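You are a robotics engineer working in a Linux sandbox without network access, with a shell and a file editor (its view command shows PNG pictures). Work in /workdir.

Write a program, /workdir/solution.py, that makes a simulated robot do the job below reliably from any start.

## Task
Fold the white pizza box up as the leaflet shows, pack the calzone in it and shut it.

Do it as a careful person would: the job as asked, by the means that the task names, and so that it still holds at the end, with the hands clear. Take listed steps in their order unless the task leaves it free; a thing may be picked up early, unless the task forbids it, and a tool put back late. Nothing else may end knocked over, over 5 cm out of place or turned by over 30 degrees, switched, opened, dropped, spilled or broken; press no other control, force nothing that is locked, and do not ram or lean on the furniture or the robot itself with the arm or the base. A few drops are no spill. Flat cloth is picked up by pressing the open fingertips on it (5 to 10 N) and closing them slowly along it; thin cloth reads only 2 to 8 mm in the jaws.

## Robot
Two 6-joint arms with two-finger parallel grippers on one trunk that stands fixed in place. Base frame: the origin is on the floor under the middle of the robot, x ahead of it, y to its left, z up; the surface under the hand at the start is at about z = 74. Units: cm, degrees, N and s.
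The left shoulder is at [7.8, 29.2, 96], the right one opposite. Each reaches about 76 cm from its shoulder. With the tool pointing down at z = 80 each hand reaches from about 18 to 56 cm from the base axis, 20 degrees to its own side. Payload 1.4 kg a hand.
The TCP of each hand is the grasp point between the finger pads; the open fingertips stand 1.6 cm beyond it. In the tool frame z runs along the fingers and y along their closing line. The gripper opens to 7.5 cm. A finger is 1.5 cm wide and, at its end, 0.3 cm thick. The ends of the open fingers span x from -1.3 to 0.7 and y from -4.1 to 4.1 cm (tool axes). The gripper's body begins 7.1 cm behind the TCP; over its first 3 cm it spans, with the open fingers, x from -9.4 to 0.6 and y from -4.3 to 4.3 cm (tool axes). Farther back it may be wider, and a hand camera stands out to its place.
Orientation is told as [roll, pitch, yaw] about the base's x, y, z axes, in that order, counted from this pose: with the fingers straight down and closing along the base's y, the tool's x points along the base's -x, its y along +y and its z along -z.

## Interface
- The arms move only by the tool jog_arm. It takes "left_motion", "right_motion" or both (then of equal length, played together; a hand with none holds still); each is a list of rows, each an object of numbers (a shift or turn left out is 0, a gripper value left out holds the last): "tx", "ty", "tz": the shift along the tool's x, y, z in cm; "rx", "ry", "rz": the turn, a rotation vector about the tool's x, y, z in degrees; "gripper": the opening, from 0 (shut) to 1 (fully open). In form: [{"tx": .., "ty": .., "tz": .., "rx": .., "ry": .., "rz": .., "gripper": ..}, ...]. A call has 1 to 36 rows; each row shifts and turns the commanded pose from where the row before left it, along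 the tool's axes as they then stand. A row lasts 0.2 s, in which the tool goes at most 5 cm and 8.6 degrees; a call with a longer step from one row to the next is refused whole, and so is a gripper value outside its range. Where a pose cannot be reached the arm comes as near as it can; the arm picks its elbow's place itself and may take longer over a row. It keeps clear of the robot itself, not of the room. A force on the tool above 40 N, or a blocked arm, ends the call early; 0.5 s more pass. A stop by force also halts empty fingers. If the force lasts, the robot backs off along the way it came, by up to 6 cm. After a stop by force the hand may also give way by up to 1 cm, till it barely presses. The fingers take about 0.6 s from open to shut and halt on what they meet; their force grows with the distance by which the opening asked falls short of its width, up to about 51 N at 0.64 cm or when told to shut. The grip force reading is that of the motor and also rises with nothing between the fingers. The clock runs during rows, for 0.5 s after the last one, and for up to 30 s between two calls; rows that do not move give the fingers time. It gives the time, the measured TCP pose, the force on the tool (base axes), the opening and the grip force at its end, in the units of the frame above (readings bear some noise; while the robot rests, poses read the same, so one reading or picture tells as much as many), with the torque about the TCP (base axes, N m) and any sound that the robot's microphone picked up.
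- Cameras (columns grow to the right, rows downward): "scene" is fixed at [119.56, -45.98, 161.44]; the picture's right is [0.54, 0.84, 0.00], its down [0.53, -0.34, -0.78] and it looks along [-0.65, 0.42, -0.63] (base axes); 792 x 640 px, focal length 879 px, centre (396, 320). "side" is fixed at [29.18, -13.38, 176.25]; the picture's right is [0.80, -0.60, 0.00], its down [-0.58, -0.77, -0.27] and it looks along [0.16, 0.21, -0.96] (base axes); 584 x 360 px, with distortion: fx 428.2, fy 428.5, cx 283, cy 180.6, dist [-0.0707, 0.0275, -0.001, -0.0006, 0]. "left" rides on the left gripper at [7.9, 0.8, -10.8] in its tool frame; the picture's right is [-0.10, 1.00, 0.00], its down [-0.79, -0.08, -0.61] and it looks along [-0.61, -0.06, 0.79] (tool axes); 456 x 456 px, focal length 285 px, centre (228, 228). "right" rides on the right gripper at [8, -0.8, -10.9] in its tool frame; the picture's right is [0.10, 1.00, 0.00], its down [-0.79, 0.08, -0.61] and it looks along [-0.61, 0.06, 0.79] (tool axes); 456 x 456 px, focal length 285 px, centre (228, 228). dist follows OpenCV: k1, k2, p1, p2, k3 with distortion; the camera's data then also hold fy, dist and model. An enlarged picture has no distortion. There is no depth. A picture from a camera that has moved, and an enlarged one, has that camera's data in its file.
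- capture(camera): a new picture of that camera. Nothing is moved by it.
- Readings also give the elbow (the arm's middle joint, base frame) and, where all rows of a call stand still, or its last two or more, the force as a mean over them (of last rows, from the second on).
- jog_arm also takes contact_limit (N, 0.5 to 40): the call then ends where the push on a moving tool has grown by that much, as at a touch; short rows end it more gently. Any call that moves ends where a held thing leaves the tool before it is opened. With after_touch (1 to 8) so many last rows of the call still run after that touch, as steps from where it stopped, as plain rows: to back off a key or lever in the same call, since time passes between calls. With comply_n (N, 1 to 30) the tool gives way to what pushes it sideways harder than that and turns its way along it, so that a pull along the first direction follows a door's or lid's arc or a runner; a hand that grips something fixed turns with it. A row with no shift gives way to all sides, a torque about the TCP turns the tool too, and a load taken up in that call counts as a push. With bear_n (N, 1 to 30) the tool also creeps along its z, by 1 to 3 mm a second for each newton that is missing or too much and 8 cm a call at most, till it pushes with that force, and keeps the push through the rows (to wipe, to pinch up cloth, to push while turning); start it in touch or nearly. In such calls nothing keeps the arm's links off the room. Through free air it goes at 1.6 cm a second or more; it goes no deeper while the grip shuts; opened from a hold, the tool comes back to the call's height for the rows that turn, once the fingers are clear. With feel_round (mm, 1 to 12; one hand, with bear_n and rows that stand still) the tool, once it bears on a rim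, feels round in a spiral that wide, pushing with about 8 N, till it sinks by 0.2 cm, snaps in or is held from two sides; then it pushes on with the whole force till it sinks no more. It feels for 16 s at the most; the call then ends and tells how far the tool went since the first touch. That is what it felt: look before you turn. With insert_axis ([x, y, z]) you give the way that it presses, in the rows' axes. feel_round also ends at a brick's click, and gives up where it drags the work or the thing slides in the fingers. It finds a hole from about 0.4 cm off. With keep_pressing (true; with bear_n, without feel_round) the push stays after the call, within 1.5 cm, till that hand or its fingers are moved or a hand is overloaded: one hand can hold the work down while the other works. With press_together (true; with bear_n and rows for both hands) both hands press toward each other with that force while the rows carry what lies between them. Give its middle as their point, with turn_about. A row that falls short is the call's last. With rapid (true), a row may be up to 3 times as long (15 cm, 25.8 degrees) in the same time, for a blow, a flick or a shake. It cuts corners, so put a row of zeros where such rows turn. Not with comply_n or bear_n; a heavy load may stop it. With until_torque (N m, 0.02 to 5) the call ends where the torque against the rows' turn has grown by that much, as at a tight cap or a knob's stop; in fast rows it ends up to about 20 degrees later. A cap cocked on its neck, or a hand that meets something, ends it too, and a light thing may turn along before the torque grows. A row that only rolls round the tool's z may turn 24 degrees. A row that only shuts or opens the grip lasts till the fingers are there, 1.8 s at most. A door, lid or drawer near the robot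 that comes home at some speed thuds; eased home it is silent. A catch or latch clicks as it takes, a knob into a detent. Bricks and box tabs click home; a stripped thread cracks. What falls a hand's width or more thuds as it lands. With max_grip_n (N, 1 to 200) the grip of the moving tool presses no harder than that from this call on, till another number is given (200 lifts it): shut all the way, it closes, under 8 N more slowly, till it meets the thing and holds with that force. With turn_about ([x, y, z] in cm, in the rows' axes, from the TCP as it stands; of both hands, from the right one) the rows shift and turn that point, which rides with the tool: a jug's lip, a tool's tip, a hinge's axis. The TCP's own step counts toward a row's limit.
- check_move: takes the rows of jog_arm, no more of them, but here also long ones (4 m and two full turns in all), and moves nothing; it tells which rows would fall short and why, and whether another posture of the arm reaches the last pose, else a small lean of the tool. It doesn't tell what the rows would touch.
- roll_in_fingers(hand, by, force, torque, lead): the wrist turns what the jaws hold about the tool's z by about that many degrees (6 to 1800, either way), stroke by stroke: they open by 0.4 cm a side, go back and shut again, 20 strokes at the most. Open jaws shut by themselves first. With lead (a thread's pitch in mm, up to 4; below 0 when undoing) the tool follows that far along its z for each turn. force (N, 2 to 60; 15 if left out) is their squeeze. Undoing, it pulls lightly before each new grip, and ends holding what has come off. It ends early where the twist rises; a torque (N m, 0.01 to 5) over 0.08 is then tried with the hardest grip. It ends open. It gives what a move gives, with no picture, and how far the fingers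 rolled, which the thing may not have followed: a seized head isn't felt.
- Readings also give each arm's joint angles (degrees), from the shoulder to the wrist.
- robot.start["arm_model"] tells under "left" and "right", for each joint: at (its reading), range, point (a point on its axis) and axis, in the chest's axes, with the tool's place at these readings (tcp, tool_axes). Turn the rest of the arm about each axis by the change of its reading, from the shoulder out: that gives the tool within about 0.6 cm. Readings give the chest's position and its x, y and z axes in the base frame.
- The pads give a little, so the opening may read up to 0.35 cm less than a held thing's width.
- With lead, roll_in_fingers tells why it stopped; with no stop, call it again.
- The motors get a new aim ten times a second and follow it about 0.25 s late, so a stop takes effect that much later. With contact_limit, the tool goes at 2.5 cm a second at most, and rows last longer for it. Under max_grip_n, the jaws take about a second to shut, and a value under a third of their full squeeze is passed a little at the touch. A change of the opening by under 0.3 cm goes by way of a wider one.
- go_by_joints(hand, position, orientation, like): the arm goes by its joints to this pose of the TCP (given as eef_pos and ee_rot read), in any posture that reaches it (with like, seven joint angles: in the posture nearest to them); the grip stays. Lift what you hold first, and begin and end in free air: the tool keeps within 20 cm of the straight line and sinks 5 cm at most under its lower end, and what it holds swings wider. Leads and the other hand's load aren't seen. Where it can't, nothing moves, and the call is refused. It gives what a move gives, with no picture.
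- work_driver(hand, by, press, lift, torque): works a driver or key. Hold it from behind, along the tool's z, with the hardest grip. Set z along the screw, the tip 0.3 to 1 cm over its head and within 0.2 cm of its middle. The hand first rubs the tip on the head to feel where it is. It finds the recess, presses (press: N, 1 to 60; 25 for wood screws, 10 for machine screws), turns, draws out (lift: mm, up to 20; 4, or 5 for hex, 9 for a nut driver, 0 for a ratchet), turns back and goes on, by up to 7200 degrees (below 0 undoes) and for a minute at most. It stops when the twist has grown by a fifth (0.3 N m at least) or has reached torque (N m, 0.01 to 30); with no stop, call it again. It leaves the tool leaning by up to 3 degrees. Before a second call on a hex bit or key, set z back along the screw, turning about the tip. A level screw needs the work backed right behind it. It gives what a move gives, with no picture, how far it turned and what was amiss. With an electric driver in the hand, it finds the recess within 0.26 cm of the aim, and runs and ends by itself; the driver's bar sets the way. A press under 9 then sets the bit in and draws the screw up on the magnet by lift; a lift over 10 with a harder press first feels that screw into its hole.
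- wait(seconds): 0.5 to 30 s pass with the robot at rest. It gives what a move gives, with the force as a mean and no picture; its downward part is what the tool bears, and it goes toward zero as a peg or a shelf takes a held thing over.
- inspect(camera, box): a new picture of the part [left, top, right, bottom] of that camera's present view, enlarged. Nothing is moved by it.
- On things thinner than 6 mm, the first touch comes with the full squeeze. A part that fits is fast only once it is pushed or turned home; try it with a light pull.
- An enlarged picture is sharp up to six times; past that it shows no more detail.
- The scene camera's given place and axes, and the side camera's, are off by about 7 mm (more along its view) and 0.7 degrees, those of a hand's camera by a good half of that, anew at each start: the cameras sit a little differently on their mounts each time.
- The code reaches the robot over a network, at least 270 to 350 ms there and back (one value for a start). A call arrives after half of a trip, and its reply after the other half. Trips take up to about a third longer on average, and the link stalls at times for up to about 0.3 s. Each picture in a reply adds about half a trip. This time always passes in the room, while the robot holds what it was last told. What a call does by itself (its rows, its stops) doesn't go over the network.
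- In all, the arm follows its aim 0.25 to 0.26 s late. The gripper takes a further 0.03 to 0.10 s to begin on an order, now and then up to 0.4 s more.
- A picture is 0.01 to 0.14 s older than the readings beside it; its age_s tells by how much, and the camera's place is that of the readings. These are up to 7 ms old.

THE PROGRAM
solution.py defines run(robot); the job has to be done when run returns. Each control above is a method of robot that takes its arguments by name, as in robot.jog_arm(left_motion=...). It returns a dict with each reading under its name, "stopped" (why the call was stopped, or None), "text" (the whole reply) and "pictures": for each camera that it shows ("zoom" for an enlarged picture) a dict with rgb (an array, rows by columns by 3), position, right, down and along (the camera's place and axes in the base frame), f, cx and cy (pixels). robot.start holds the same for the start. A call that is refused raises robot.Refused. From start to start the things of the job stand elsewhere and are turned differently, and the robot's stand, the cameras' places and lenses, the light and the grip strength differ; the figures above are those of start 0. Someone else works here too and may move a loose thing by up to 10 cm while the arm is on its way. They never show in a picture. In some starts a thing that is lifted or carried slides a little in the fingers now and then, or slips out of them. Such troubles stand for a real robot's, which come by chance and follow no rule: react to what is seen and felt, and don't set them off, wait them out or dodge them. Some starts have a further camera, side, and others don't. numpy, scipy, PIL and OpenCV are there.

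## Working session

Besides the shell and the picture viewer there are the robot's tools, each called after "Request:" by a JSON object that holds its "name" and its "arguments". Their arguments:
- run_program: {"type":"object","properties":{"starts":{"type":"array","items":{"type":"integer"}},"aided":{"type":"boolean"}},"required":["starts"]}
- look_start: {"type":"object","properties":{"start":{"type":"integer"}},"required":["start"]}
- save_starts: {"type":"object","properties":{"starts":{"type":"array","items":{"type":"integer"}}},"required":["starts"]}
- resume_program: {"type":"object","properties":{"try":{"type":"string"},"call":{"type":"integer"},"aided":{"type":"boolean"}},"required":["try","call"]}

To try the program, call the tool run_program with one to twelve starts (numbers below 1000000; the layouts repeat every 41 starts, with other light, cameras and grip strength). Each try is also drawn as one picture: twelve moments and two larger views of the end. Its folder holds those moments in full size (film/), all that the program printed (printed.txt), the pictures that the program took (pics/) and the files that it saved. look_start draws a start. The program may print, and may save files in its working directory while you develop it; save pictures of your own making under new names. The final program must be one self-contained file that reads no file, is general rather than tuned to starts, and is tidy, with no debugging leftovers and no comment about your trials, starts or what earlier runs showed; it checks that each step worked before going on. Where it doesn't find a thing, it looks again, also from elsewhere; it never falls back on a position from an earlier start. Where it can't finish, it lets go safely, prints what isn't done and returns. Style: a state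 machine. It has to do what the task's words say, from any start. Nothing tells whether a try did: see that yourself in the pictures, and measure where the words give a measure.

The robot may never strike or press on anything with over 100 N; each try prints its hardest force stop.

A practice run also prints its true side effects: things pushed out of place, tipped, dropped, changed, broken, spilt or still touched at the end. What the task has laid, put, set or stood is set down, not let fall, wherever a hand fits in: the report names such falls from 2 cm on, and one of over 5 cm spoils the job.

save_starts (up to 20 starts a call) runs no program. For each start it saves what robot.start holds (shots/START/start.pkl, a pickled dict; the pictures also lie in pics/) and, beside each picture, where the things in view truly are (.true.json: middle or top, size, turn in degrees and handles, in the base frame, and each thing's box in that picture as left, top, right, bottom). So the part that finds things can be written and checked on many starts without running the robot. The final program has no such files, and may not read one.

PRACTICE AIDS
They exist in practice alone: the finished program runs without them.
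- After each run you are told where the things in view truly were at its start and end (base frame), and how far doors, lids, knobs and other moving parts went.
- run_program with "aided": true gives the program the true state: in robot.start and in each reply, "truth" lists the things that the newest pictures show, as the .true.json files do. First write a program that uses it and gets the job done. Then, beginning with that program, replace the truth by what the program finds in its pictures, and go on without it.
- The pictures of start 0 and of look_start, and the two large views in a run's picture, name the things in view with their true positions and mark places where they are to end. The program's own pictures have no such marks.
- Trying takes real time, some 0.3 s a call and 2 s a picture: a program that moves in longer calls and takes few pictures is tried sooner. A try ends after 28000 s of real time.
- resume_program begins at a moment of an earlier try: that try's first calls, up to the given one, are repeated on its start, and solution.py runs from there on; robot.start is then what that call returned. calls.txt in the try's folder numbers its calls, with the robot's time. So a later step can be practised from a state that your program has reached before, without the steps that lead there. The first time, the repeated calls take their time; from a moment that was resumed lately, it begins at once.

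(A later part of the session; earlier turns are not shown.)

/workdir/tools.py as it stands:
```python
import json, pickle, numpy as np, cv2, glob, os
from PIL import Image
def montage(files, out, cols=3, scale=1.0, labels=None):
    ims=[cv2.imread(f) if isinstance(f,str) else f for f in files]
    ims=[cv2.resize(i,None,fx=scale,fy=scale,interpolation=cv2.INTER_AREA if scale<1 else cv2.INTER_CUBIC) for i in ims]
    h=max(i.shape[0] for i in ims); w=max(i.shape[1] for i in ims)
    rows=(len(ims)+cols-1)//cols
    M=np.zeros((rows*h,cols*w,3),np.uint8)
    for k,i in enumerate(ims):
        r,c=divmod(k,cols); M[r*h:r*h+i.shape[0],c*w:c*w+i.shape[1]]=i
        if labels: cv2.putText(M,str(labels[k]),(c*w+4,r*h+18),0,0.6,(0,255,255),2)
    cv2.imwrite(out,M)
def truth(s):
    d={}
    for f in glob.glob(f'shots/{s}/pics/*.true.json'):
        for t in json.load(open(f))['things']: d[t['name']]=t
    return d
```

View /workdir/v/m.png

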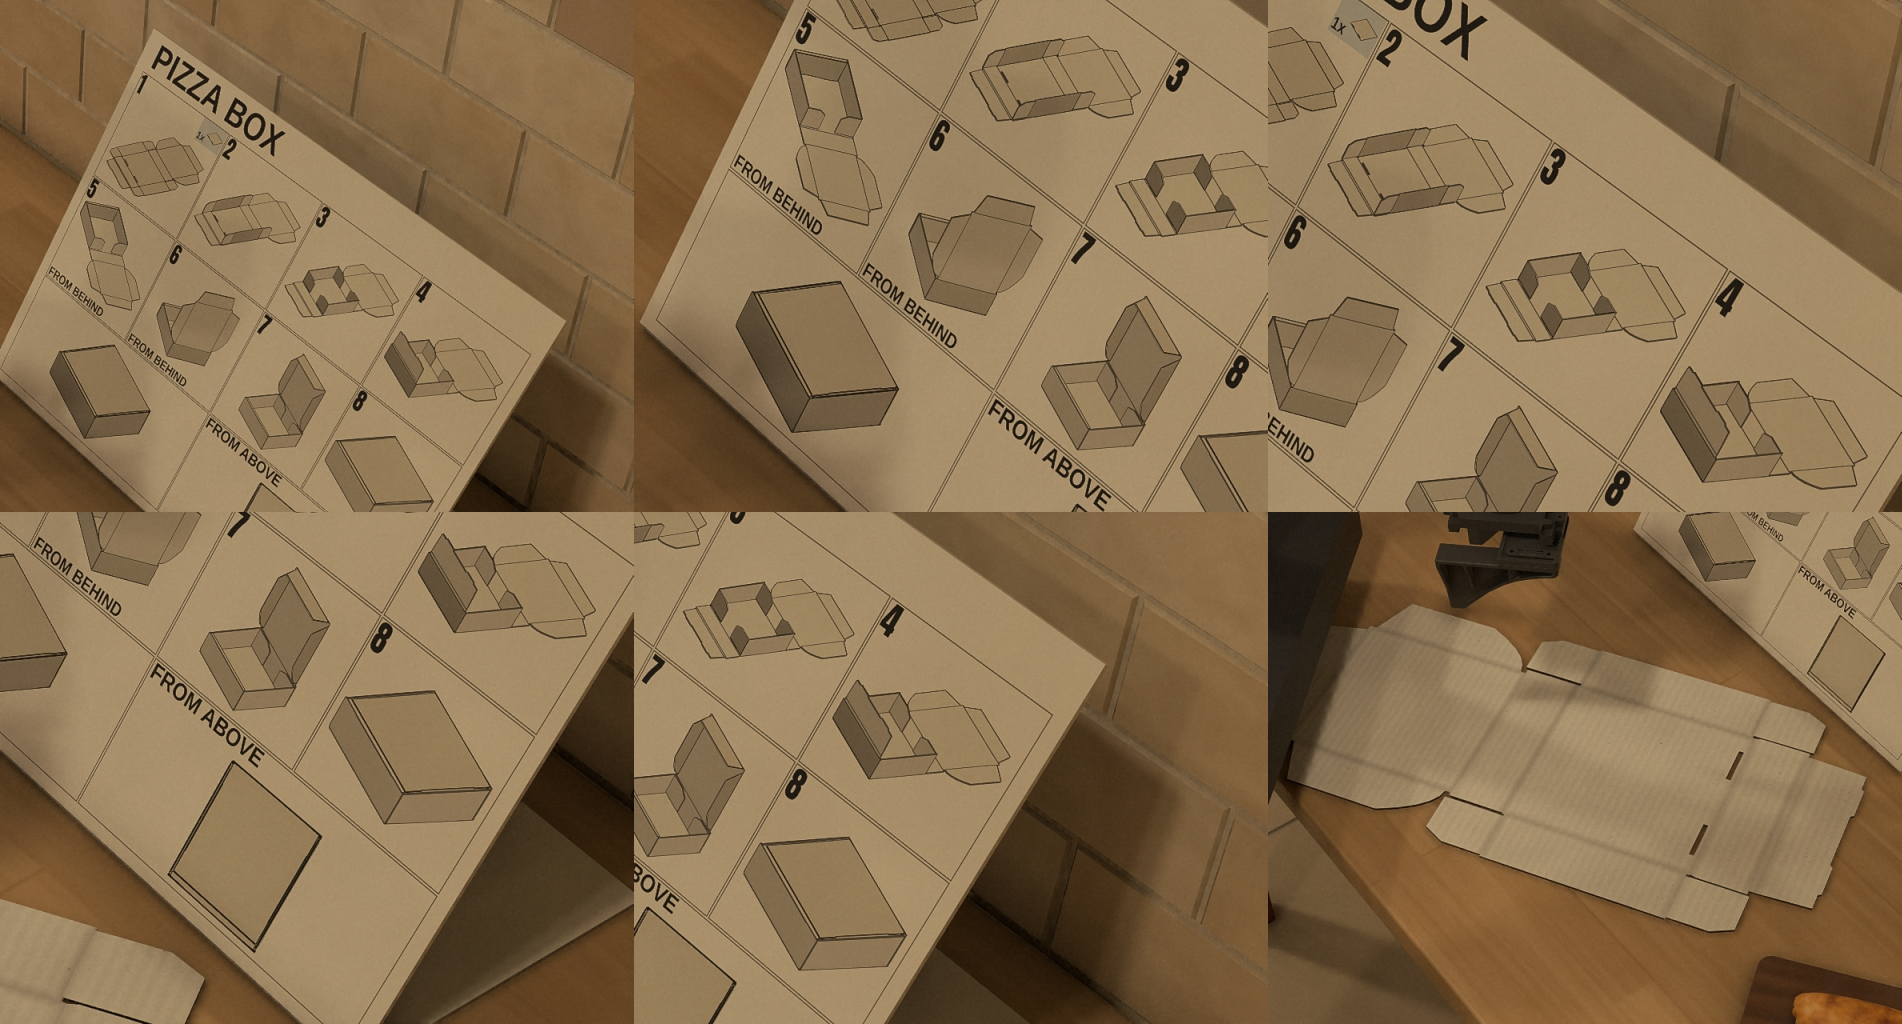

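```bash
cd /workdir; python3 -c "
from tools import *
import collections
acc=collections.defaultdict(list)
for s in range(30):
    d=truth(s)
    b=d['white pizza box']; c=np.array(b['centre'])
    # refine yaw
    if 'white pizza box lid' in d and 'white pizza box inner wall' in d:
        v=np.array(d['white pizza box lid']['pivot'])-np.array(d['white pizza box inner wall']['pivot'])
        yaw=np.arctan2(v[1],v[0])-np.pi/2
    else: continue
    R=np.array([[np.cos(yaw),np.sin(yaw),0],[-np.sin(yaw),np.cos(yaw),0],[0,0,1]])
    for k,t in d.items():
        if 'pizza' not in k: continue
        for f in ('centre','pivot','top'):
            if f in t: acc[k,f].append(R@(np.array(t[f])-c))
        if 'handles' in t: acc[k,'h'].append(R@(np.array(t['handles'][0])-c))
        if 'axis' in t: acc[k,'axis'].append(R@(np.array(t['axis'])))
for k,v in sorted(acc.items()): print(k,np.round(np.mean(v,0),2),np.round(np.std(v,0),2),len(v))
montage([f'shots/{s}/pics/000_side.png' for s in range(12)],'v/m.png',3,1,list(range(12)))
"
```

```text
('pizza box leaflet', 'centre') [30.63  2.87 13.2 ] [ 5.75 14.65  0.  ] 7
('white pizza box', 'centre') [0. 0. 0.] [0. 0. 0.] 21
('white pizza box back wall', 'axis') [ 1. -0.  0.] [0. 0. 0.] 21
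('white pizza box back wall', 'centre') [-0.   11.83  0.  ] [0.05 0.03 0.  ] 21
('white pizza box back wall', 'pivot') [0.   9.15 0.  ] [0.05 0.04 0.02] 21
('white pizza box front wall', 'axis') [-1.  0.  0.] [0. 0. 0.] 21
('white pizza box front wall', 'centre') [-1.000e-02 -1.183e+01  0.000e+00] [0.04 0.04 0.  ] 21
('white pizza box front wall', 'pivot') [-0.   -9.16  0.  ] [0.04 0.04 0.  ] 21
('white pizza box inner wall', 'axis') [-1.  0.  0.] [0. 0. 0.] 21
('white pizza box inner wall', 'centre') [ 1.000e-02 -1.776e+01  0.000e+00] [0.03 0.04 0.  ] 21
('white pizza box inner wall', 'h') [ 1.000e-02 -1.958e+01  0.000e+00] [0.04 0.03 0.  ] 21
('white pizza box inner wall', 'pivot') [-1.000e-02 -1.512e+01  0.000e+00] [0.03 0.04 0.  ] 21
('white pizza box inside', 'top') [-0.01  0.18  0.2 ] [0.05 0.04 0.  ] 21
('white pizza box left back ear', 'axis') [ 1. -0.  0.] [0. 0. 0.] 21
('white pizza box left back ear', 'centre') [-11.3   11.75   0.  ] [0.04 0.03 0.02] 21
('white pizza box left back ear', 'h') [-10.25  14.02   0.  ] [0.05 0.04 0.02] 21
('white pizza box left back ear', 'pivot') [-11.39   8.82   0.  ] [0.05 0.04 0.02] 21
('white pizza box left front ear', 'axis') [-1.  0.  0.] [0. 0. 0.] 21
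('white pizza box left front ear', 'centre') [-11.32 -11.75   0.  ] [0.03 0.04 0.  ] 21
('white pizza box left front ear', 'h') [-10.25 -14.01   0.  ] [0.04 0.04 0.  ] 21
('white pizza box left front ear', 'pivot') [-11.38  -8.81   0.  ] [0.04 0.04 0.  ] 21
('white pizza box left lid wing', 'axis') [0. 1. 0.] [0. 0. 0.] 14
('white pizza box left lid wing', 'centre') [-10.28  23.48   0.  ] [0.05 0.03 0.  ] 14
('white pizza box left lid wing', 'h') [-11.9   24.71   0.  ] [0.06 0.03 0.  ] 14
('white pizza box left lid wing', 'pivot') [-8.21 23.14  0.  ] [0.07 0.03 0.  ] 14
('white pizza box left side', 'axis') [0. 1. 0.] [0. 0. 0.] 21
('white pizza box left side', 'centre') [-1.132e+01  1.000e-02  0.000e+00] [0.04 0.04 0.  ] 21
('white pizza box left side', 'pivot') [-8.65  0.01  0.  ] [0.04 0.04 0.  ] 21
('white pizza box lid', 'axis') [ 1. -0.  0.] [0. 0. 0.] 21
('white pizza box lid', 'centre') [-0.   23.13  0.  ] [0.06 0.04 0.  ] 21
('white pizza box lid', 'pivot') [-1.000e-02  1.446e+01  0.000e+00] [0.03 0.04 0.  ] 21
('white pizza box lid flap', 'axis') [1. 0. 0.] [0. 0. 0.] 3
('white pizza box lid flap', 'centre') [-2.000e-02  3.398e+01  0.000e+00] [0.04 0.04 0.  ] 3
('white pizza box lid flap', 'h') [ 0.   35.47  0.  ] [0.03 0.02 0.  ] 3
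('white pizza box lid flap', 'pivot') [ 0.   31.79  0.  ] [0.02 0.04 0.  ] 3
('white pizza box right back ear', 'axis') [ 1. -0.  0.] [0. 0. 0.] 21
('white pizza box right back ear', 'centre') [11.3  11.76  0.  ] [0.04 0.03 0.02] 21
('white pizza box right back ear', 'h') [10.86 14.03  0.  ] [0.04 0.04 0.02] 21
('white pizza box right back ear', 'pivot') [11.37  8.83  0.  ] [0.04 0.04 0.  ] 21
('white pizza box right front ear', 'axis') [-1.  0.  0.] [0. 0. 0.] 17
('white pizza box right front ear', 'centre') [ 11.31 -11.74   0.  ] [0.04 0.03 0.  ] 17
('white pizza box right front ear', 'h') [ 10.87 -14.02   0.  ] [0.04 0.03 0.  ] 17
('white pizza box right front ear', 'pivot') [11.37 -8.82  0.  ] [0.04 0.05 0.  ] 17
('white pizza box right lid wing', 'axis') [-0. -1.  0.] [0. 0. 0.] 19
('white pizza box right lid wing', 'centre') [10.27 23.49  0.  ] [0.05 0.04 0.  ] 19
('white pizza box right lid wing', 'h') [11.9  24.72  0.  ] [0.04 0.04 0.  ] 19
('white pizza box right lid wing', 'pivot') [ 8.19 23.14  0.  ] [0.05 0.04 0.  ] 19
('white pizza box right side', 'axis') [-0. -1.  0.] [0. 0. 0.] 21
('white pizza box right side', 'centre') [11.3  0.   0. ] [0.04 0.05 0.  ] 21
('white pizza box right side', 'pivot') [8.65 0.   0.  ] [0.03 0.04 0.  ] 21
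('white pizza box wall top', 'axis') [-1.  0.  0.] [0. 0. 0.] 21
('white pizza box wall top', 'centre') [-1.00e-02 -1.48e+01  0.00e+00] [0.04 0.04 0.  ] 21
('white pizza box wall top', 'pivot') [-1.000e-02 -1.446e+01  0.000e+00] [0.04 0.03 0.  ] 21
```

View /workdir/v/m.png

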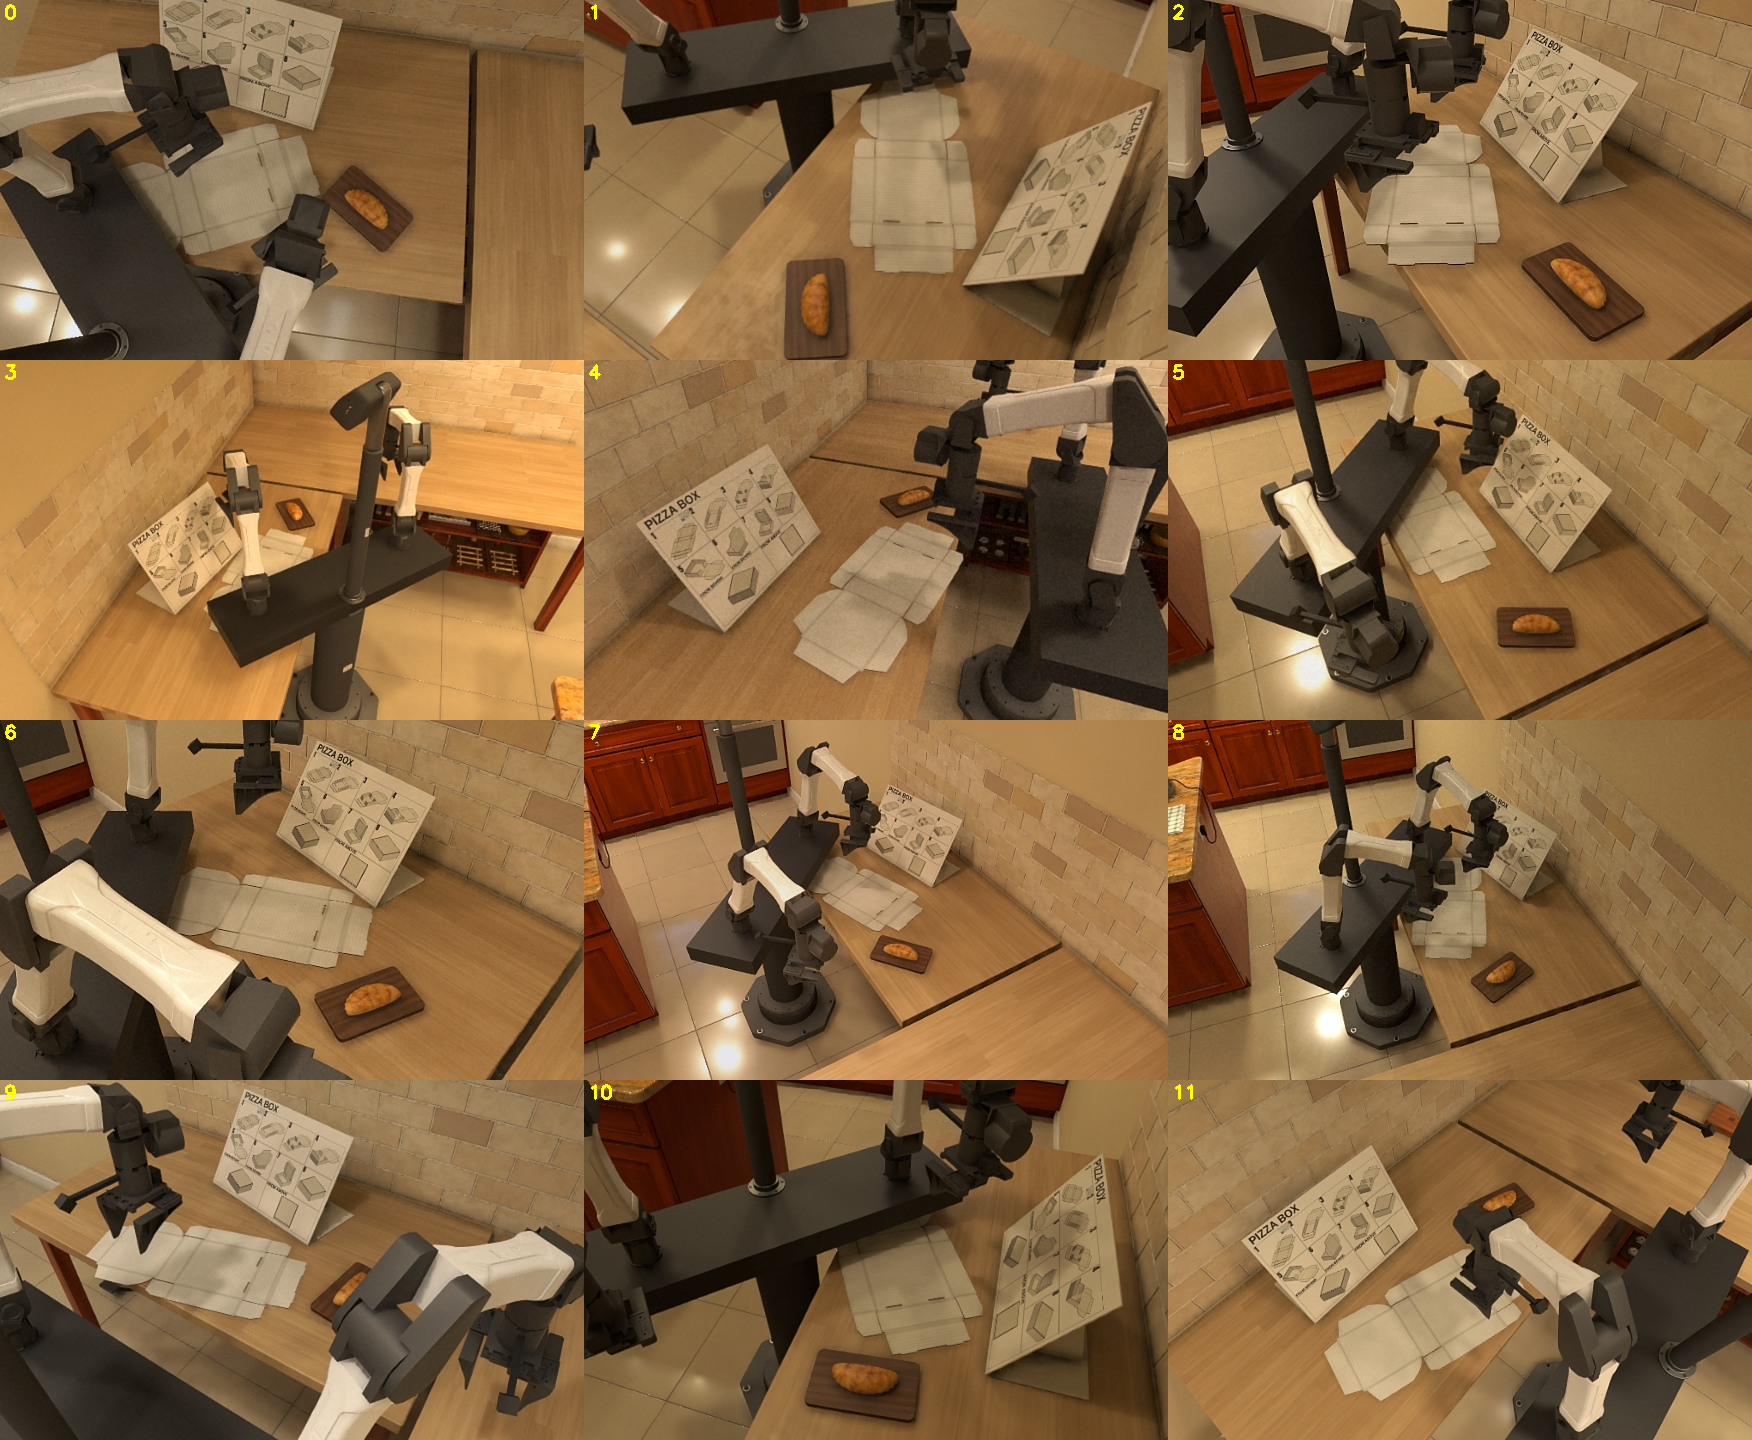

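```bash
cd /workdir; cat >> tools.py <<'EOF'
def project(cam,P):
    P=np.asarray(P,float)-np.asarray(cam['position'])
    x=P@np.asarray(cam['right']);y=P@np.asarray(cam['down']);z=P@np.asarray(cam['along'])
    z=np.where(z<1e-3,1e-3,z)
    x=x/z;y=y/z
    if cam.get('dist') is not None:
        k1,k2,p1,p2,k3=cam['dist'];r2=np.minimum(x*x+y*y,4)
        k=1+k1*r2+k2*r2*r2+k3*r2**3
        x,y=x*k+2*p1*x*y+p2*(r2+2*x*x),y*k+p1*(r2+2*y*y)+2*p2*x*y
    return np.stack([cam['f']*x+cam['cx'],cam.get('fy',cam['f'])*y+cam['cy']],-1)
def topview(cam,z=74.2,x0=-10,x1=100,y0=-50,y1=70,s=5):
    xs=x1-np.arange(int((x1-x0)*s))/s; ys=y1-np.arange(int((y1-y0)*s))/s
    X,Y=np.meshgrid(xs,ys,indexing='ij')
    uv=project(cam,np.stack([X,Y,np.full_like(X,z)],-1)).astype(np.float32)
    return cv2.remap(cam['rgb'][...,::-1].copy(),uv[...,0]-.5,uv[...,1]-.5,cv2.INTER_LINEAR)
def loadpic(f):
    c=json.load(open(f[:-4]+'.json')); c['rgb']=cv2.imread(f)[...,::-1].copy(); return c
EOF
python3 -c "
from tools import *
for part in (0,1):
  ims=[]
  for s in range(part*15,part*15+15):
    st=pickle.load(open(f'shots/{s}/start.pkl','rb'))
    im=topview(st['pictures']['scene'],s=3)
    for p in [(0,0),(6,30),(6,-30)]: cv2.circle(im,(int((70-p[1])*3),int((100-p[0])*3)),6,(255,0,0),-1)
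    ims.append(im)
    print(s,{k:(v['rgb'].shape[:2],v['f'],np.round(v['position'])) for k,v in st['pictures'].items() if k in('scene','side')}, truth(s).get('pizza box leaflet'))
  montage(ims,f'v/m{part}.png',5,1,list(range(part*15,part*15+15)))
"
```

```text
0 {'scene': ((640, 792), 879.2, array([120., -46., 161.])), 'side': ((360, 584), 428.2, array([ 29., -13., 176.]))} None
1 {'scene': ((640, 792), 879.2, array([ 58., -79., 190.])), 'side': ((360, 584), 460.0, array([100.,  -4., 164.]))} None
2 {'scene': ((640, 792), 789.9, array([112., -37., 135.])), 'side': ((360, 584), 461.0, array([ 63., -75., 135.]))} None
3 {'scene': ((640, 792), 770.8, array([ 84.,  -5., 163.])), 'side': ((360, 584), 461.0, array([-82.,  71., 201.]))} {'name': 'pizza box leaflet', 'centre': [44.5, 38.6, 87.3], 'size': [42.0, 19.3, 26.5], 'yaw': -61.0, 'tilt': 0, 'foot_top_z': [74.0, 100.5], 'box': [204, 22, 456, 451]}
4 {'scene': ((640, 792), 879.2, array([ 20., 151., 180.])), 'side': ((360, 584), 357.2, array([ 34.,  88., 141.]))} None
5 {'scene': ((640, 792), 757.6, array([ 74., -82., 113.])), 'side': ((360, 584), 461.0, array([ 68., -88., 179.]))} {'name': 'pizza box leaflet', 'centre': [57.9, 22.4, 87.3], 'size': [42.0, 19.3, 26.5], 'yaw': -42.0, 'tilt': 0, 'foot_top_z': [74.0, 100.5], 'box': [158, 91, 456, 456]}
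6 {'scene': ((640, 792), 779.1, array([106., -17., 152.])), 'side': ((360, 584), 461.0, array([ 44., -71., 152.]))} {'name': 'pizza box leaflet', 'centre': [60.4, 38.3, 87.3], 'size': [42.0, 19.3, 26.5], 'yaw': -52.0, 'tilt': 0, 'foot_top_z': [74.0, 100.5], 'box': [198, 143, 456, 451]}
7 {'scene': ((640, 792), 846.1, array([ 87., -59., 143.])), 'side': ((360, 584), 461.0, array([  78., -126.,  195.]))} None
8 {'scene': ((640, 792), 814.2, array([ 90., -44., 140.])), 'side': ((360, 584), 461.0, array([  85., -103.,  204.]))} {'name': 'pizza box leaflet', 'centre': [39.9, 46.2, 87.3], 'size': [42.0, 19.3, 26.5], 'yaw': -27.0, 'tilt': 0, 'foot_top_z': [74.0, 100.5], 'box': [322, 57, 456, 415]}
9 {'scene': ((640, 792), 589.4, array([ 37.,  79., 155.])), 'side': ((360, 584), 457.7, array([-11., -41., 155.]))} None
10 {'scene': ((640, 792), 385.1, array([  2.,   2., 148.])), 'side': ((360, 584), 461.0, array([ 85., -21., 152.]))} {'name': 'pizza box leaflet', 'centre': [48.2, 41.5, 87.3], 'size': [42.0, 19.3, 26.5], 'yaw': -45.0, 'tilt': 0, 'foot_top_z': [74.0, 100.5], 'box': [194, 69, 456, 456]}
11 {'scene': ((640, 792), 879.2, array([ -8.,  97., 229.])), 'side': ((360, 584), 385.8, array([ 18.,  55., 173.]))} None
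12 {'scene': ((640, 792), 832.4, array([ 98., -34., 135.])), 'side': ((360, 584), 461.0, array([  61., -131.,  172.]))} None
13 {'scene': ((640, 792), 726.8, array([ 75., -71., 109.])), 'side': ((360, 584), 428.0, array([105.,  -9., 147.]))} {'name': 'pizza box leaflet', 'centre': [54.8, 45.6, 87.3], 'size': [42.0, 19.3, 26.5], 'yaw': -36.0, 'tilt': 0, 'foot_top_z': [74.0, 100.5], 'box': [242, 91, 456, 456]}
14 {'scene': ((640, 792), 879.2, array([ 29., -96., 221.])), 'side': ((360, 584), 461.0, array([ 95.,  -5., 164.]))} None
15 {'scene': ((640, 792), 754.6, array([  6.,  80., 141.])), 'side': ((360, 584), 461.0, array([-25., 136., 179.]))} None
16 {'scene': ((640, 792), 799.3, array([ -2., -43., 172.])), 'side': ((360, 584), 433.5, array([ 63., -48., 173.]))} None
17 {'scene': ((640, 792), 820.5, array([ 72., -57., 137.])), 'side': ((360, 584), 454.9, array([ 94.,  -3., 154.]))} {'name': 'pizza box leaflet', 'centre': [48.2, 40.4, 87.3], 'size': [42.0, 19.3, 26.5], 'yaw': -38.0, 'tilt': 0, 'foot_top_z': [74.0, 100.5], 'box': [193, 0, 456, 456]}
18 {'scene': ((640, 792), 671.9, array([ 19., -55., 166.])), 'side': ((360, 584), 461.0, array([ -2., -97., 224.]))} None
19 {'scene': ((640, 792), 879.2, array([ 34., -63., 166.])), 'side': ((360, 584), 461.0, array([  35., -112.,  224.]))} {'name': 'pizza box leaflet', 'centre': [62.0, 28.7, 87.3], 'size': [42.0, 19.3, 26.5], 'yaw': -56.0, 'tilt': 0, 'foot_top_z': [74.0, 100.5], 'box': [186, 180, 456, 456]}
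20 {'scene': ((640, 792), 805.4, array([ 71., -24., 168.])), 'side': ((360, 584), 461.0, array([ 70., -81., 227.]))} {'name': 'pizza box leaflet', 'centre': [46.9, 55.4, 87.3], 'size': [42.0, 19.3, 26.5], 'yaw': -28.0, 'tilt': 0, 'foot_top_z': [74.0, 100.5], 'box': [246, 64, 456, 456]}
21 {'scene': ((640, 792), 784.2, array([104.,  -6., 160.])), 'side': ((360, 584), 461.0, array([ 25., -96., 219.]))} None
22 {'scene': ((640, 792), 821.8, array([ 60., -68., 135.])), 'side': ((360, 584), 461.0, array([113., -37., 179.]))} None
23 {'scene': ((640, 792), 748.0, array([ 90.,   7., 163.])), 'side': ((360, 584), 432.9, array([ 20.,  -9., 179.]))} None
24 {'scene': ((640, 792), 879.2, array([ 77., -74., 201.])), 'side': ((360, 584), 461.0, array([116., -24., 201.]))} None
25 {'scene': ((640, 792), 744.9, array([ 85., -43., 135.])), 'side': ((360, 584), 461.0, array([  74., -119.,  173.]))} None
26 {'scene': ((640, 792), 782.2, array([ 66., -66., 139.])), 'side': ((360, 584), 441.5, array([105., -17., 139.]))} {'name': 'pizza box leaflet', 'centre': [53.8, 36.1, 87.3], 'size': [42.0, 19.3, 26.5], 'yaw': -50.0, 'tilt': 0, 'foot_top_z': [74.0, 100.5], 'box': [173, 114, 456, 456]}
27 {'scene': ((640, 792), 879.2, array([129., -62., 111.])), 'side': ((360, 584), 424.9, array([ 58., -45., 159.]))} None
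28 {'scene': ((640, 792), 779.9, array([ 77., -32., 148.])), 'side': ((360, 584), 461.0, array([ 73., -91., 205.]))} {'name': 'pizza box leaflet', 'centre': [49.7, 48.4, 87.3], 'size': [42.0, 19.3, 26.5], 'yaw': -33.0, 'tilt': 0, 'foot_top_z': [74.0, 100.5], 'box': [255, 41, 456, 427]}
29 {'scene': ((640, 792), 774.2, array([ 76., -70., 140.])), 'side': ((360, 584), 461.0, array([ 22., -14., 186.]))} None
```

View /workdir/v/m0.png

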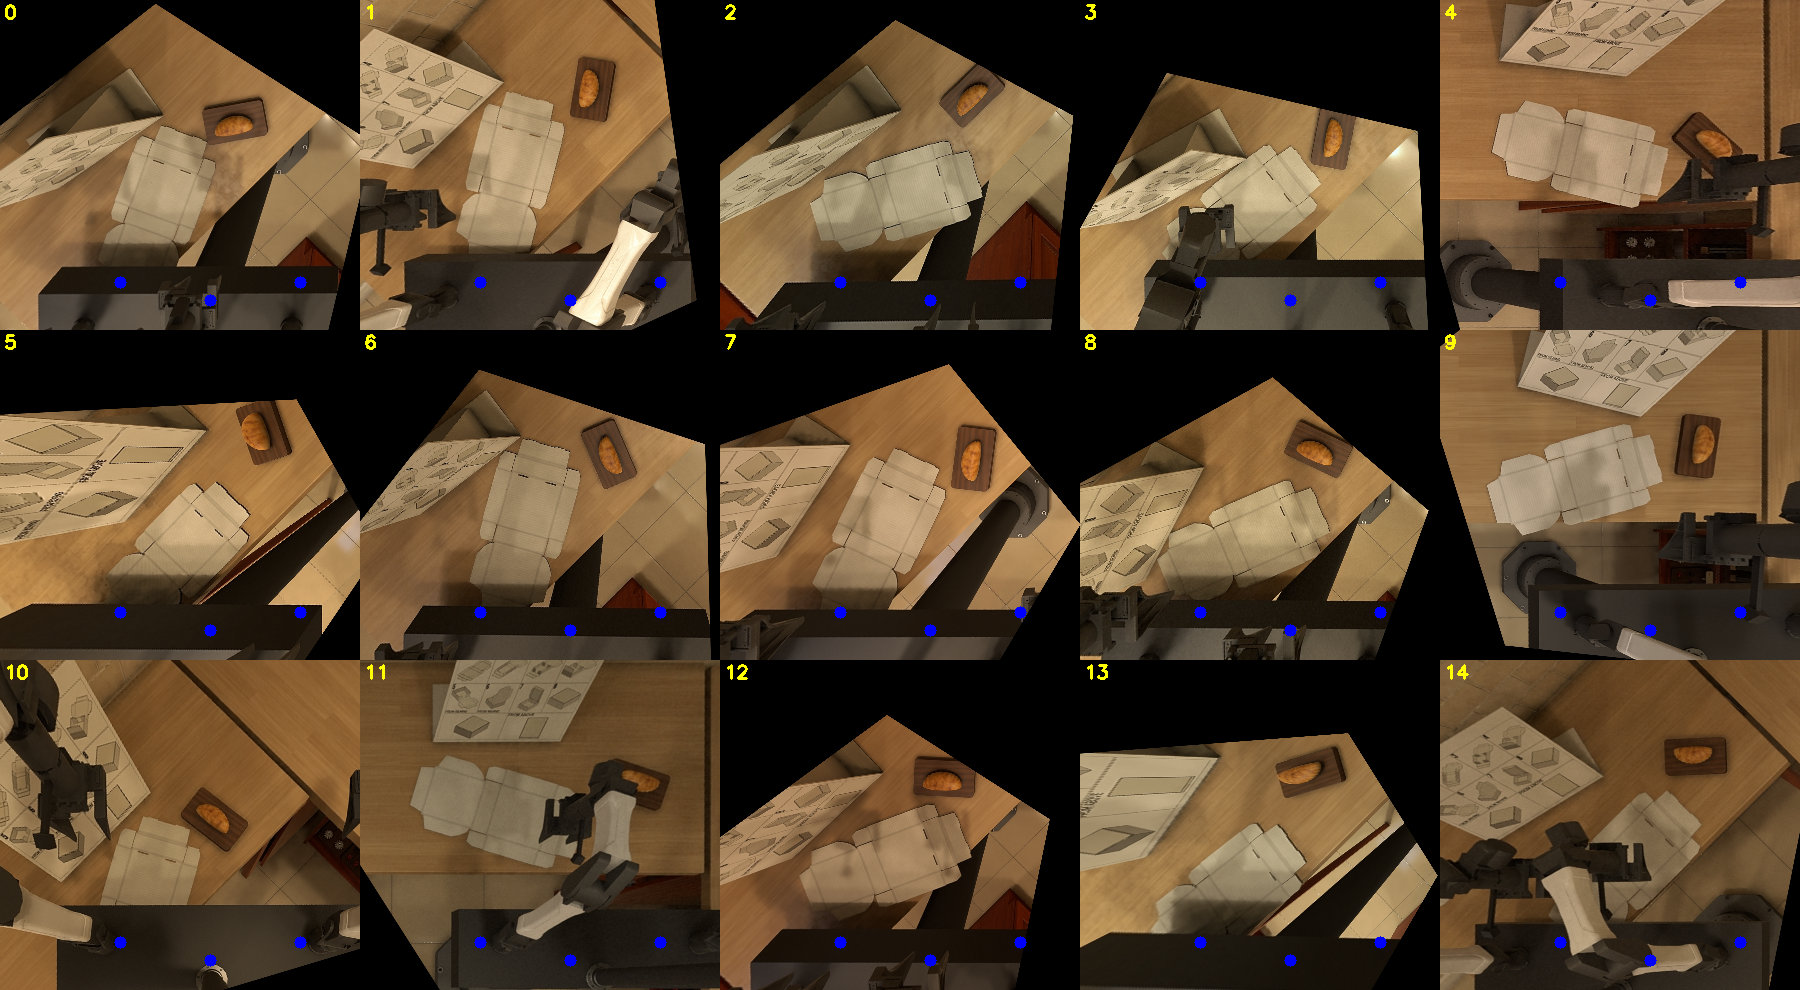

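View /workdir/v/m1.png

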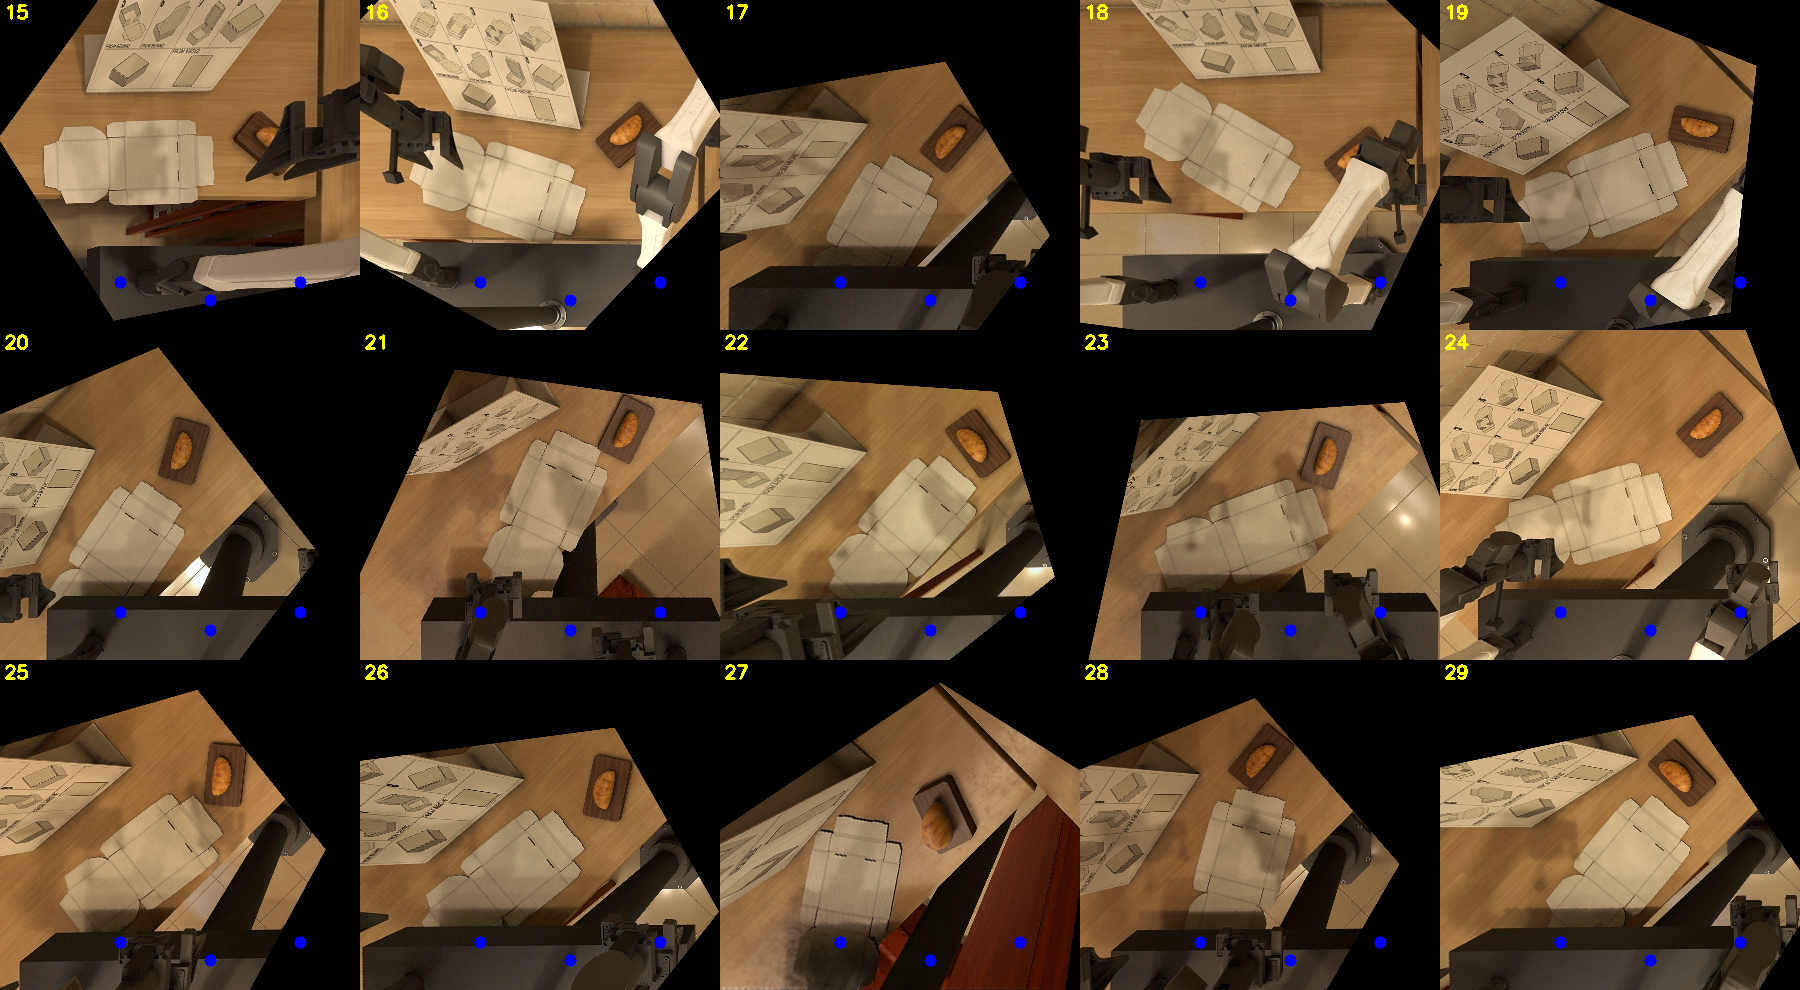

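```bash
cd /workdir; cat > solution.py <<'EOF'
import numpy as np, cv2, json, os, sys, time
def run(robot):
    print(os.getcwd(), os.listdir('.'), sys.path[:3], os.path.exists('/workdir/tools.py'))
    print([m for m in dir(robot) if not m.startswith('_')])
    t=time.time()
    r=robot.jog_arm(left_motion=[{'tz':2}]*5)
    print(time.time()-t, r.keys(), r['pictures'].keys()); print(r['text'])
    for i in range(3):
        t=time.time()
        r=robot.jog_arm(left_motion=[{'tz':0}]*1)
        print(time.time()-t, r['time'], r['left_eef_pos'], r['left_ee_rot'], r['left_contact_force'])
    r=robot.jog_arm(left_motion=[{'tz':-2}]*5)
    print(r['time'], r['left_eef_pos'], r['left_ee_rot'], r['left_contact_force'])
    t=time.time()
    r=robot.wait(seconds=10)
    print(time.time()-t,r['text'])
    r=robot.check_move(left_motion=[{'tx':-60}])
    print(r)
    t=time.time()
    r=robot.capture(camera='scene')
    print(time.time()-t,r.keys(), r['text'])
EOF
```

```text
(no output)
```

Request:
{"name": "run_program", "arguments": {"starts": [22], "aided": true}}

```text
start 22: the program ran to its end; ended at 19 s after 8 calls; force stops 0; side effects: none; picture: runs/004_start22/film.png
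truly, at the start (base frame, cm): white pizza box middle [38.5, 2.6, 74.1], turned 48.0 degrees; calzone middle [62.6, -18.0, 76.7], turned -144.0 degrees; white pizza box inside top [38.4, 2.7, 74.3], turned 48.0 degrees; white pizza box back wall middle [29.8, 10.5, 74.1], turned to -0.0 degrees (shut 90.0, open 0.0); white pizza box right back ear middle [37.4, 18.9, 74.1], turned to 0.0 degrees (shut 90.0, open 0.0); white pizza box lid middle [21.4, 18.1, 74.1], turned to 0.0 degrees (shut 90.0, open 0.0); white pizza box right lid wing middle [28.1, 26.0, 74.1], turned to 0.0 degrees (shut 90.0, open 0.0); white pizza box left back ear middle [22.2, 2.1, 74.1], turned to 0.0 degrees (shut 90.0, open 0.0); white pizza box right side middle [46.1, 11.0, 74.1], turned to 0.0 degrees (shut 90.0, open 0.0); white pizza box left lid wing middle [14.2, 10.7, 74.1], turned to 0.0 degrees (shut 90.0, open 0.0); white pizza box left side middle [30.9, -5.8, 74.1], turned to 0.0 degrees (shut 90.0, open 0.0); white pizza box left front ear middle [39.6, -13.7, 74.1], turned to -0.0 degrees (shut 90.0, open 0.0); white pizza box lid flap middle [13.4, 25.4, 74.1], turned to 0.0 degrees (shut 90.0, open 0.0); white pizza box front wall middle [47.3, -5.4, 74.1], turned to -0.0 degrees (shut 90.0, open 0.0); white pizza box right front ear middle [54.8, 3.1, 74.1], turned to -0.0 degrees (shut 90.0, open 0.0); white pizza box wall top middle [49.5, -7.4, 74.1], turned to -0.0 degrees (shut 90.0, open 0.0)
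truly, at the end (base frame, cm): white pizza box middle [38.5, 2.6, 74.1], turned 48.0 degrees; calzone middle [62.6, -18.0, 76.7], turned -144.0 degrees; white pizza box inside top [38.4, 2.7, 74.3], turned 48.0 degrees; white pizza box back wall middle [29.8, 10.5, 74.1], turned to -0.0 degrees (shut 90.0, open 0.0); white pizza box right back ear middle [37.4, 18.9, 74.1], turned to 0.0 degrees (shut 90.0, open 0.0); white pizza box lid middle [21.4, 18.1, 74.1], turned to 0.0 degrees (shut 90.0, open 0.0); white pizza box right lid wing middle [28.1, 26.0, 74.1], turned to 0.0 degrees (shut 90.0, open 0.0); white pizza box left back ear middle [22.2, 2.1, 74.1], turned to 0.0 degrees (shut 90.0, open 0.0); white pizza box right side middle [46.1, 11.0, 74.1], turned to 0.0 degrees (shut 90.0, open 0.0); white pizza box left lid wing middle [14.2, 10.7, 74.1], turned to 0.0 degrees (shut 90.0, open 0.0); white pizza box left side middle [30.9, -5.8, 74.1], turned to 0.0 degrees (shut 90.0, open 0.0); white pizza box left front ear middle [39.6, -13.7, 74.1], turned to -0.0 degrees (shut 90.0, open 0.0); white pizza box lid flap middle [13.4, 25.4, 74.1], turned to 0.0 degrees (shut 90.0, open 0.0); white pizza box front wall middle [47.3, -5.4, 74.1], turned to -0.0 degrees (shut 90.0, open 0.0); white pizza box right front ear middle [54.8, 3.1, 74.1], turned to -0.0 degrees (shut 90.0, open 0.0); white pizza box wall top middle [49.5, -7.4, 74.1], turned to -0.0 degrees (shut 90.0, open 0.0)
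truly, parts that move: white pizza box back wall turns from 90 (shut) to 0 (open) degrees: -0 at the start, -0 to -0 on the way, -0 at the end; white pizza box right back ear turns from 90 (shut) to 0 (open) degrees: 0 at the start, 0 to 0 on the way, 0 at the end; white pizza box lid turns from 90 (shut) to 0 (open) degrees: 0 at the start, 0 to 0 on the way, 0 at the end; white pizza box right lid wing turns from 90 (shut) to 0 (open) degrees: 0 at the start, 0 to 0 on the way, 0 at the end; white pizza box left back ear turns from 90 (shut) to 0 (open) degrees: 0 at the start, 0 to 0 on the way, 0 at the end; white pizza box right side turns from 90 (shut) to 0 (open) degrees: 0 at the start, 0 to 0 on the way, 0 at the end; white pizza box left lid wing turns from 90 (shut) to 0 (open) degrees: 0 at the start, 0 to 0 on the way, 0 at the end; white pizza box left side turns from 90 (shut) to 0 (open) degrees: 0 at the start, 0 to 0 on the way, 0 at the end
, 'centre': [37.4, 18.9, 74.1], 'handles': [[35.5, 20.1, 74.1]], 'moves': 'turns', 'axis': [0.67, 0.74, 0.0], 'pivot': [39.6, 16.9, 74.1], 'now': 0.0, 'shut_open': [90.0, 0.0]}, {'name': 'white pizza box lid', 'centre': [21.4, 18.1, 74.1], 'moves': 'turns', 'axis': [0.67, 0.74, 0.0], 'pivot': [27.8, 12.3, 74.1], 'now': 0.0, 'shut_open': [90.0, 0.0]}, {'name': 'white pizza box right lid wing', 'centre': [28.1, 26.0, 74.1], 'handles': [[28.2, 28.0, 74.1]], 'moves': 'turns', 'axis': [0.74, -0.67, 0.0], 'pivot': [26.9, 24.2, 74.1], 'now': 0.0, 'shut_open': [90.0, 0.0]}, {'name': 'white pizza box left back ear', 'centre': [22.2, 2.1, 74.1], 'handles': [[21.3, 4.4, 74.1]], 'moves': 'turns', 'axis': [0.67, 0.74, 0.0], 'pivot': [24.4, 0.1, 74.1], 'now': 0.0, 'shut_open': [90.0, 0.0]}, {'name': 'white pizza box right side',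 'centre': [46.1, 11.0, 74.1], 'moves': 'turns', 'axis': [0.74, -0.67, 0.0], 'pivot': [44.3, 9.0, 74.1], 'now': 0.0, 'shut_open': [90.0, 0.0]}, {'name': 'white pizza box left lid wing', 'centre': [14.2, 10.7, 74.1], 'handles': [[12.2, 10.4, 74.1]], 'moves': 'turns', 'axis': [-0.74, 0.67, 0.0], 'pivot': [15.9, 12.1, 74.1], 'now': 0.0, 'shut_open': [90.0, 0.0]}, {'name': 'white pizza box left side', 'centre': [30.9, -5.8, 74.1], 'moves': 'turns', 'axis': [-0.74, 0.67, 0.0], 'pivot': [32.7, -3.8, 74.1], 'now': 0.0, 'shut_open': [90.0, 0.0]}, {'name': 'white pizza box left front ear', 'centre': [39.6, -13.7, 74.1], 'handles': [[42.0, -14.4, 74.1]], 'moves': 'turns', 'axis': [-0.67, -0.74, 0.0], 'pivot': [37.4, -11.8, 74.1], 'now': -0.0, 'shut_open': [90.0, 0.0]}, {'name': 'white pizza box lid flap', 'centre': [13.4, 25.4, 74.1], 'handles': [[12.3, 26.4, 74.1]], 'moves': 'turns', 'axis': [0.67, 0.74, 0.0], 'pivot': [15.0, 23.9, 74.1], 'now': 0.0, 'shut_open': [90.0, 0.0]}, {'name': 'white pizza box front wall', 'centre': [47.3, -5.4, 74.1], 'moves': 'turns', 'axis': [-0.67, -0.74, 0.0], 'pivot': [45.3, -3.6, 74.1], 'now': -0.0, 'shut_open': [90.0, 0.0]}, {'name': 'white pizza box right front ear', 'centre': [54.8, 3.1, 74.1], 'handles': [[56.2, 1.2, 74.1]], 'moves': 'turns', 'axis': [-0.67, -0.74, 0.0], 'pivot': [52.7, 5.1, 74.1], 'now': -0.0, 'shut_open': [90.0, 0.0]}, {'name': 'white pizza box wall top', 'centre': [49.5, -7.4, 74.1], 'moves': 'turns', 'axis': [-0.67, -0.74, 0.0], 'pivot': [49.2, -7.1, 74.1], 'now': -0.0, 'shut_open': [90.0, 0.0]}], 'pictures': {}}
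1.3608646392822266 dict_keys(['stopped', 'text', 'taken', 'truth', 'pictures']) taken
```

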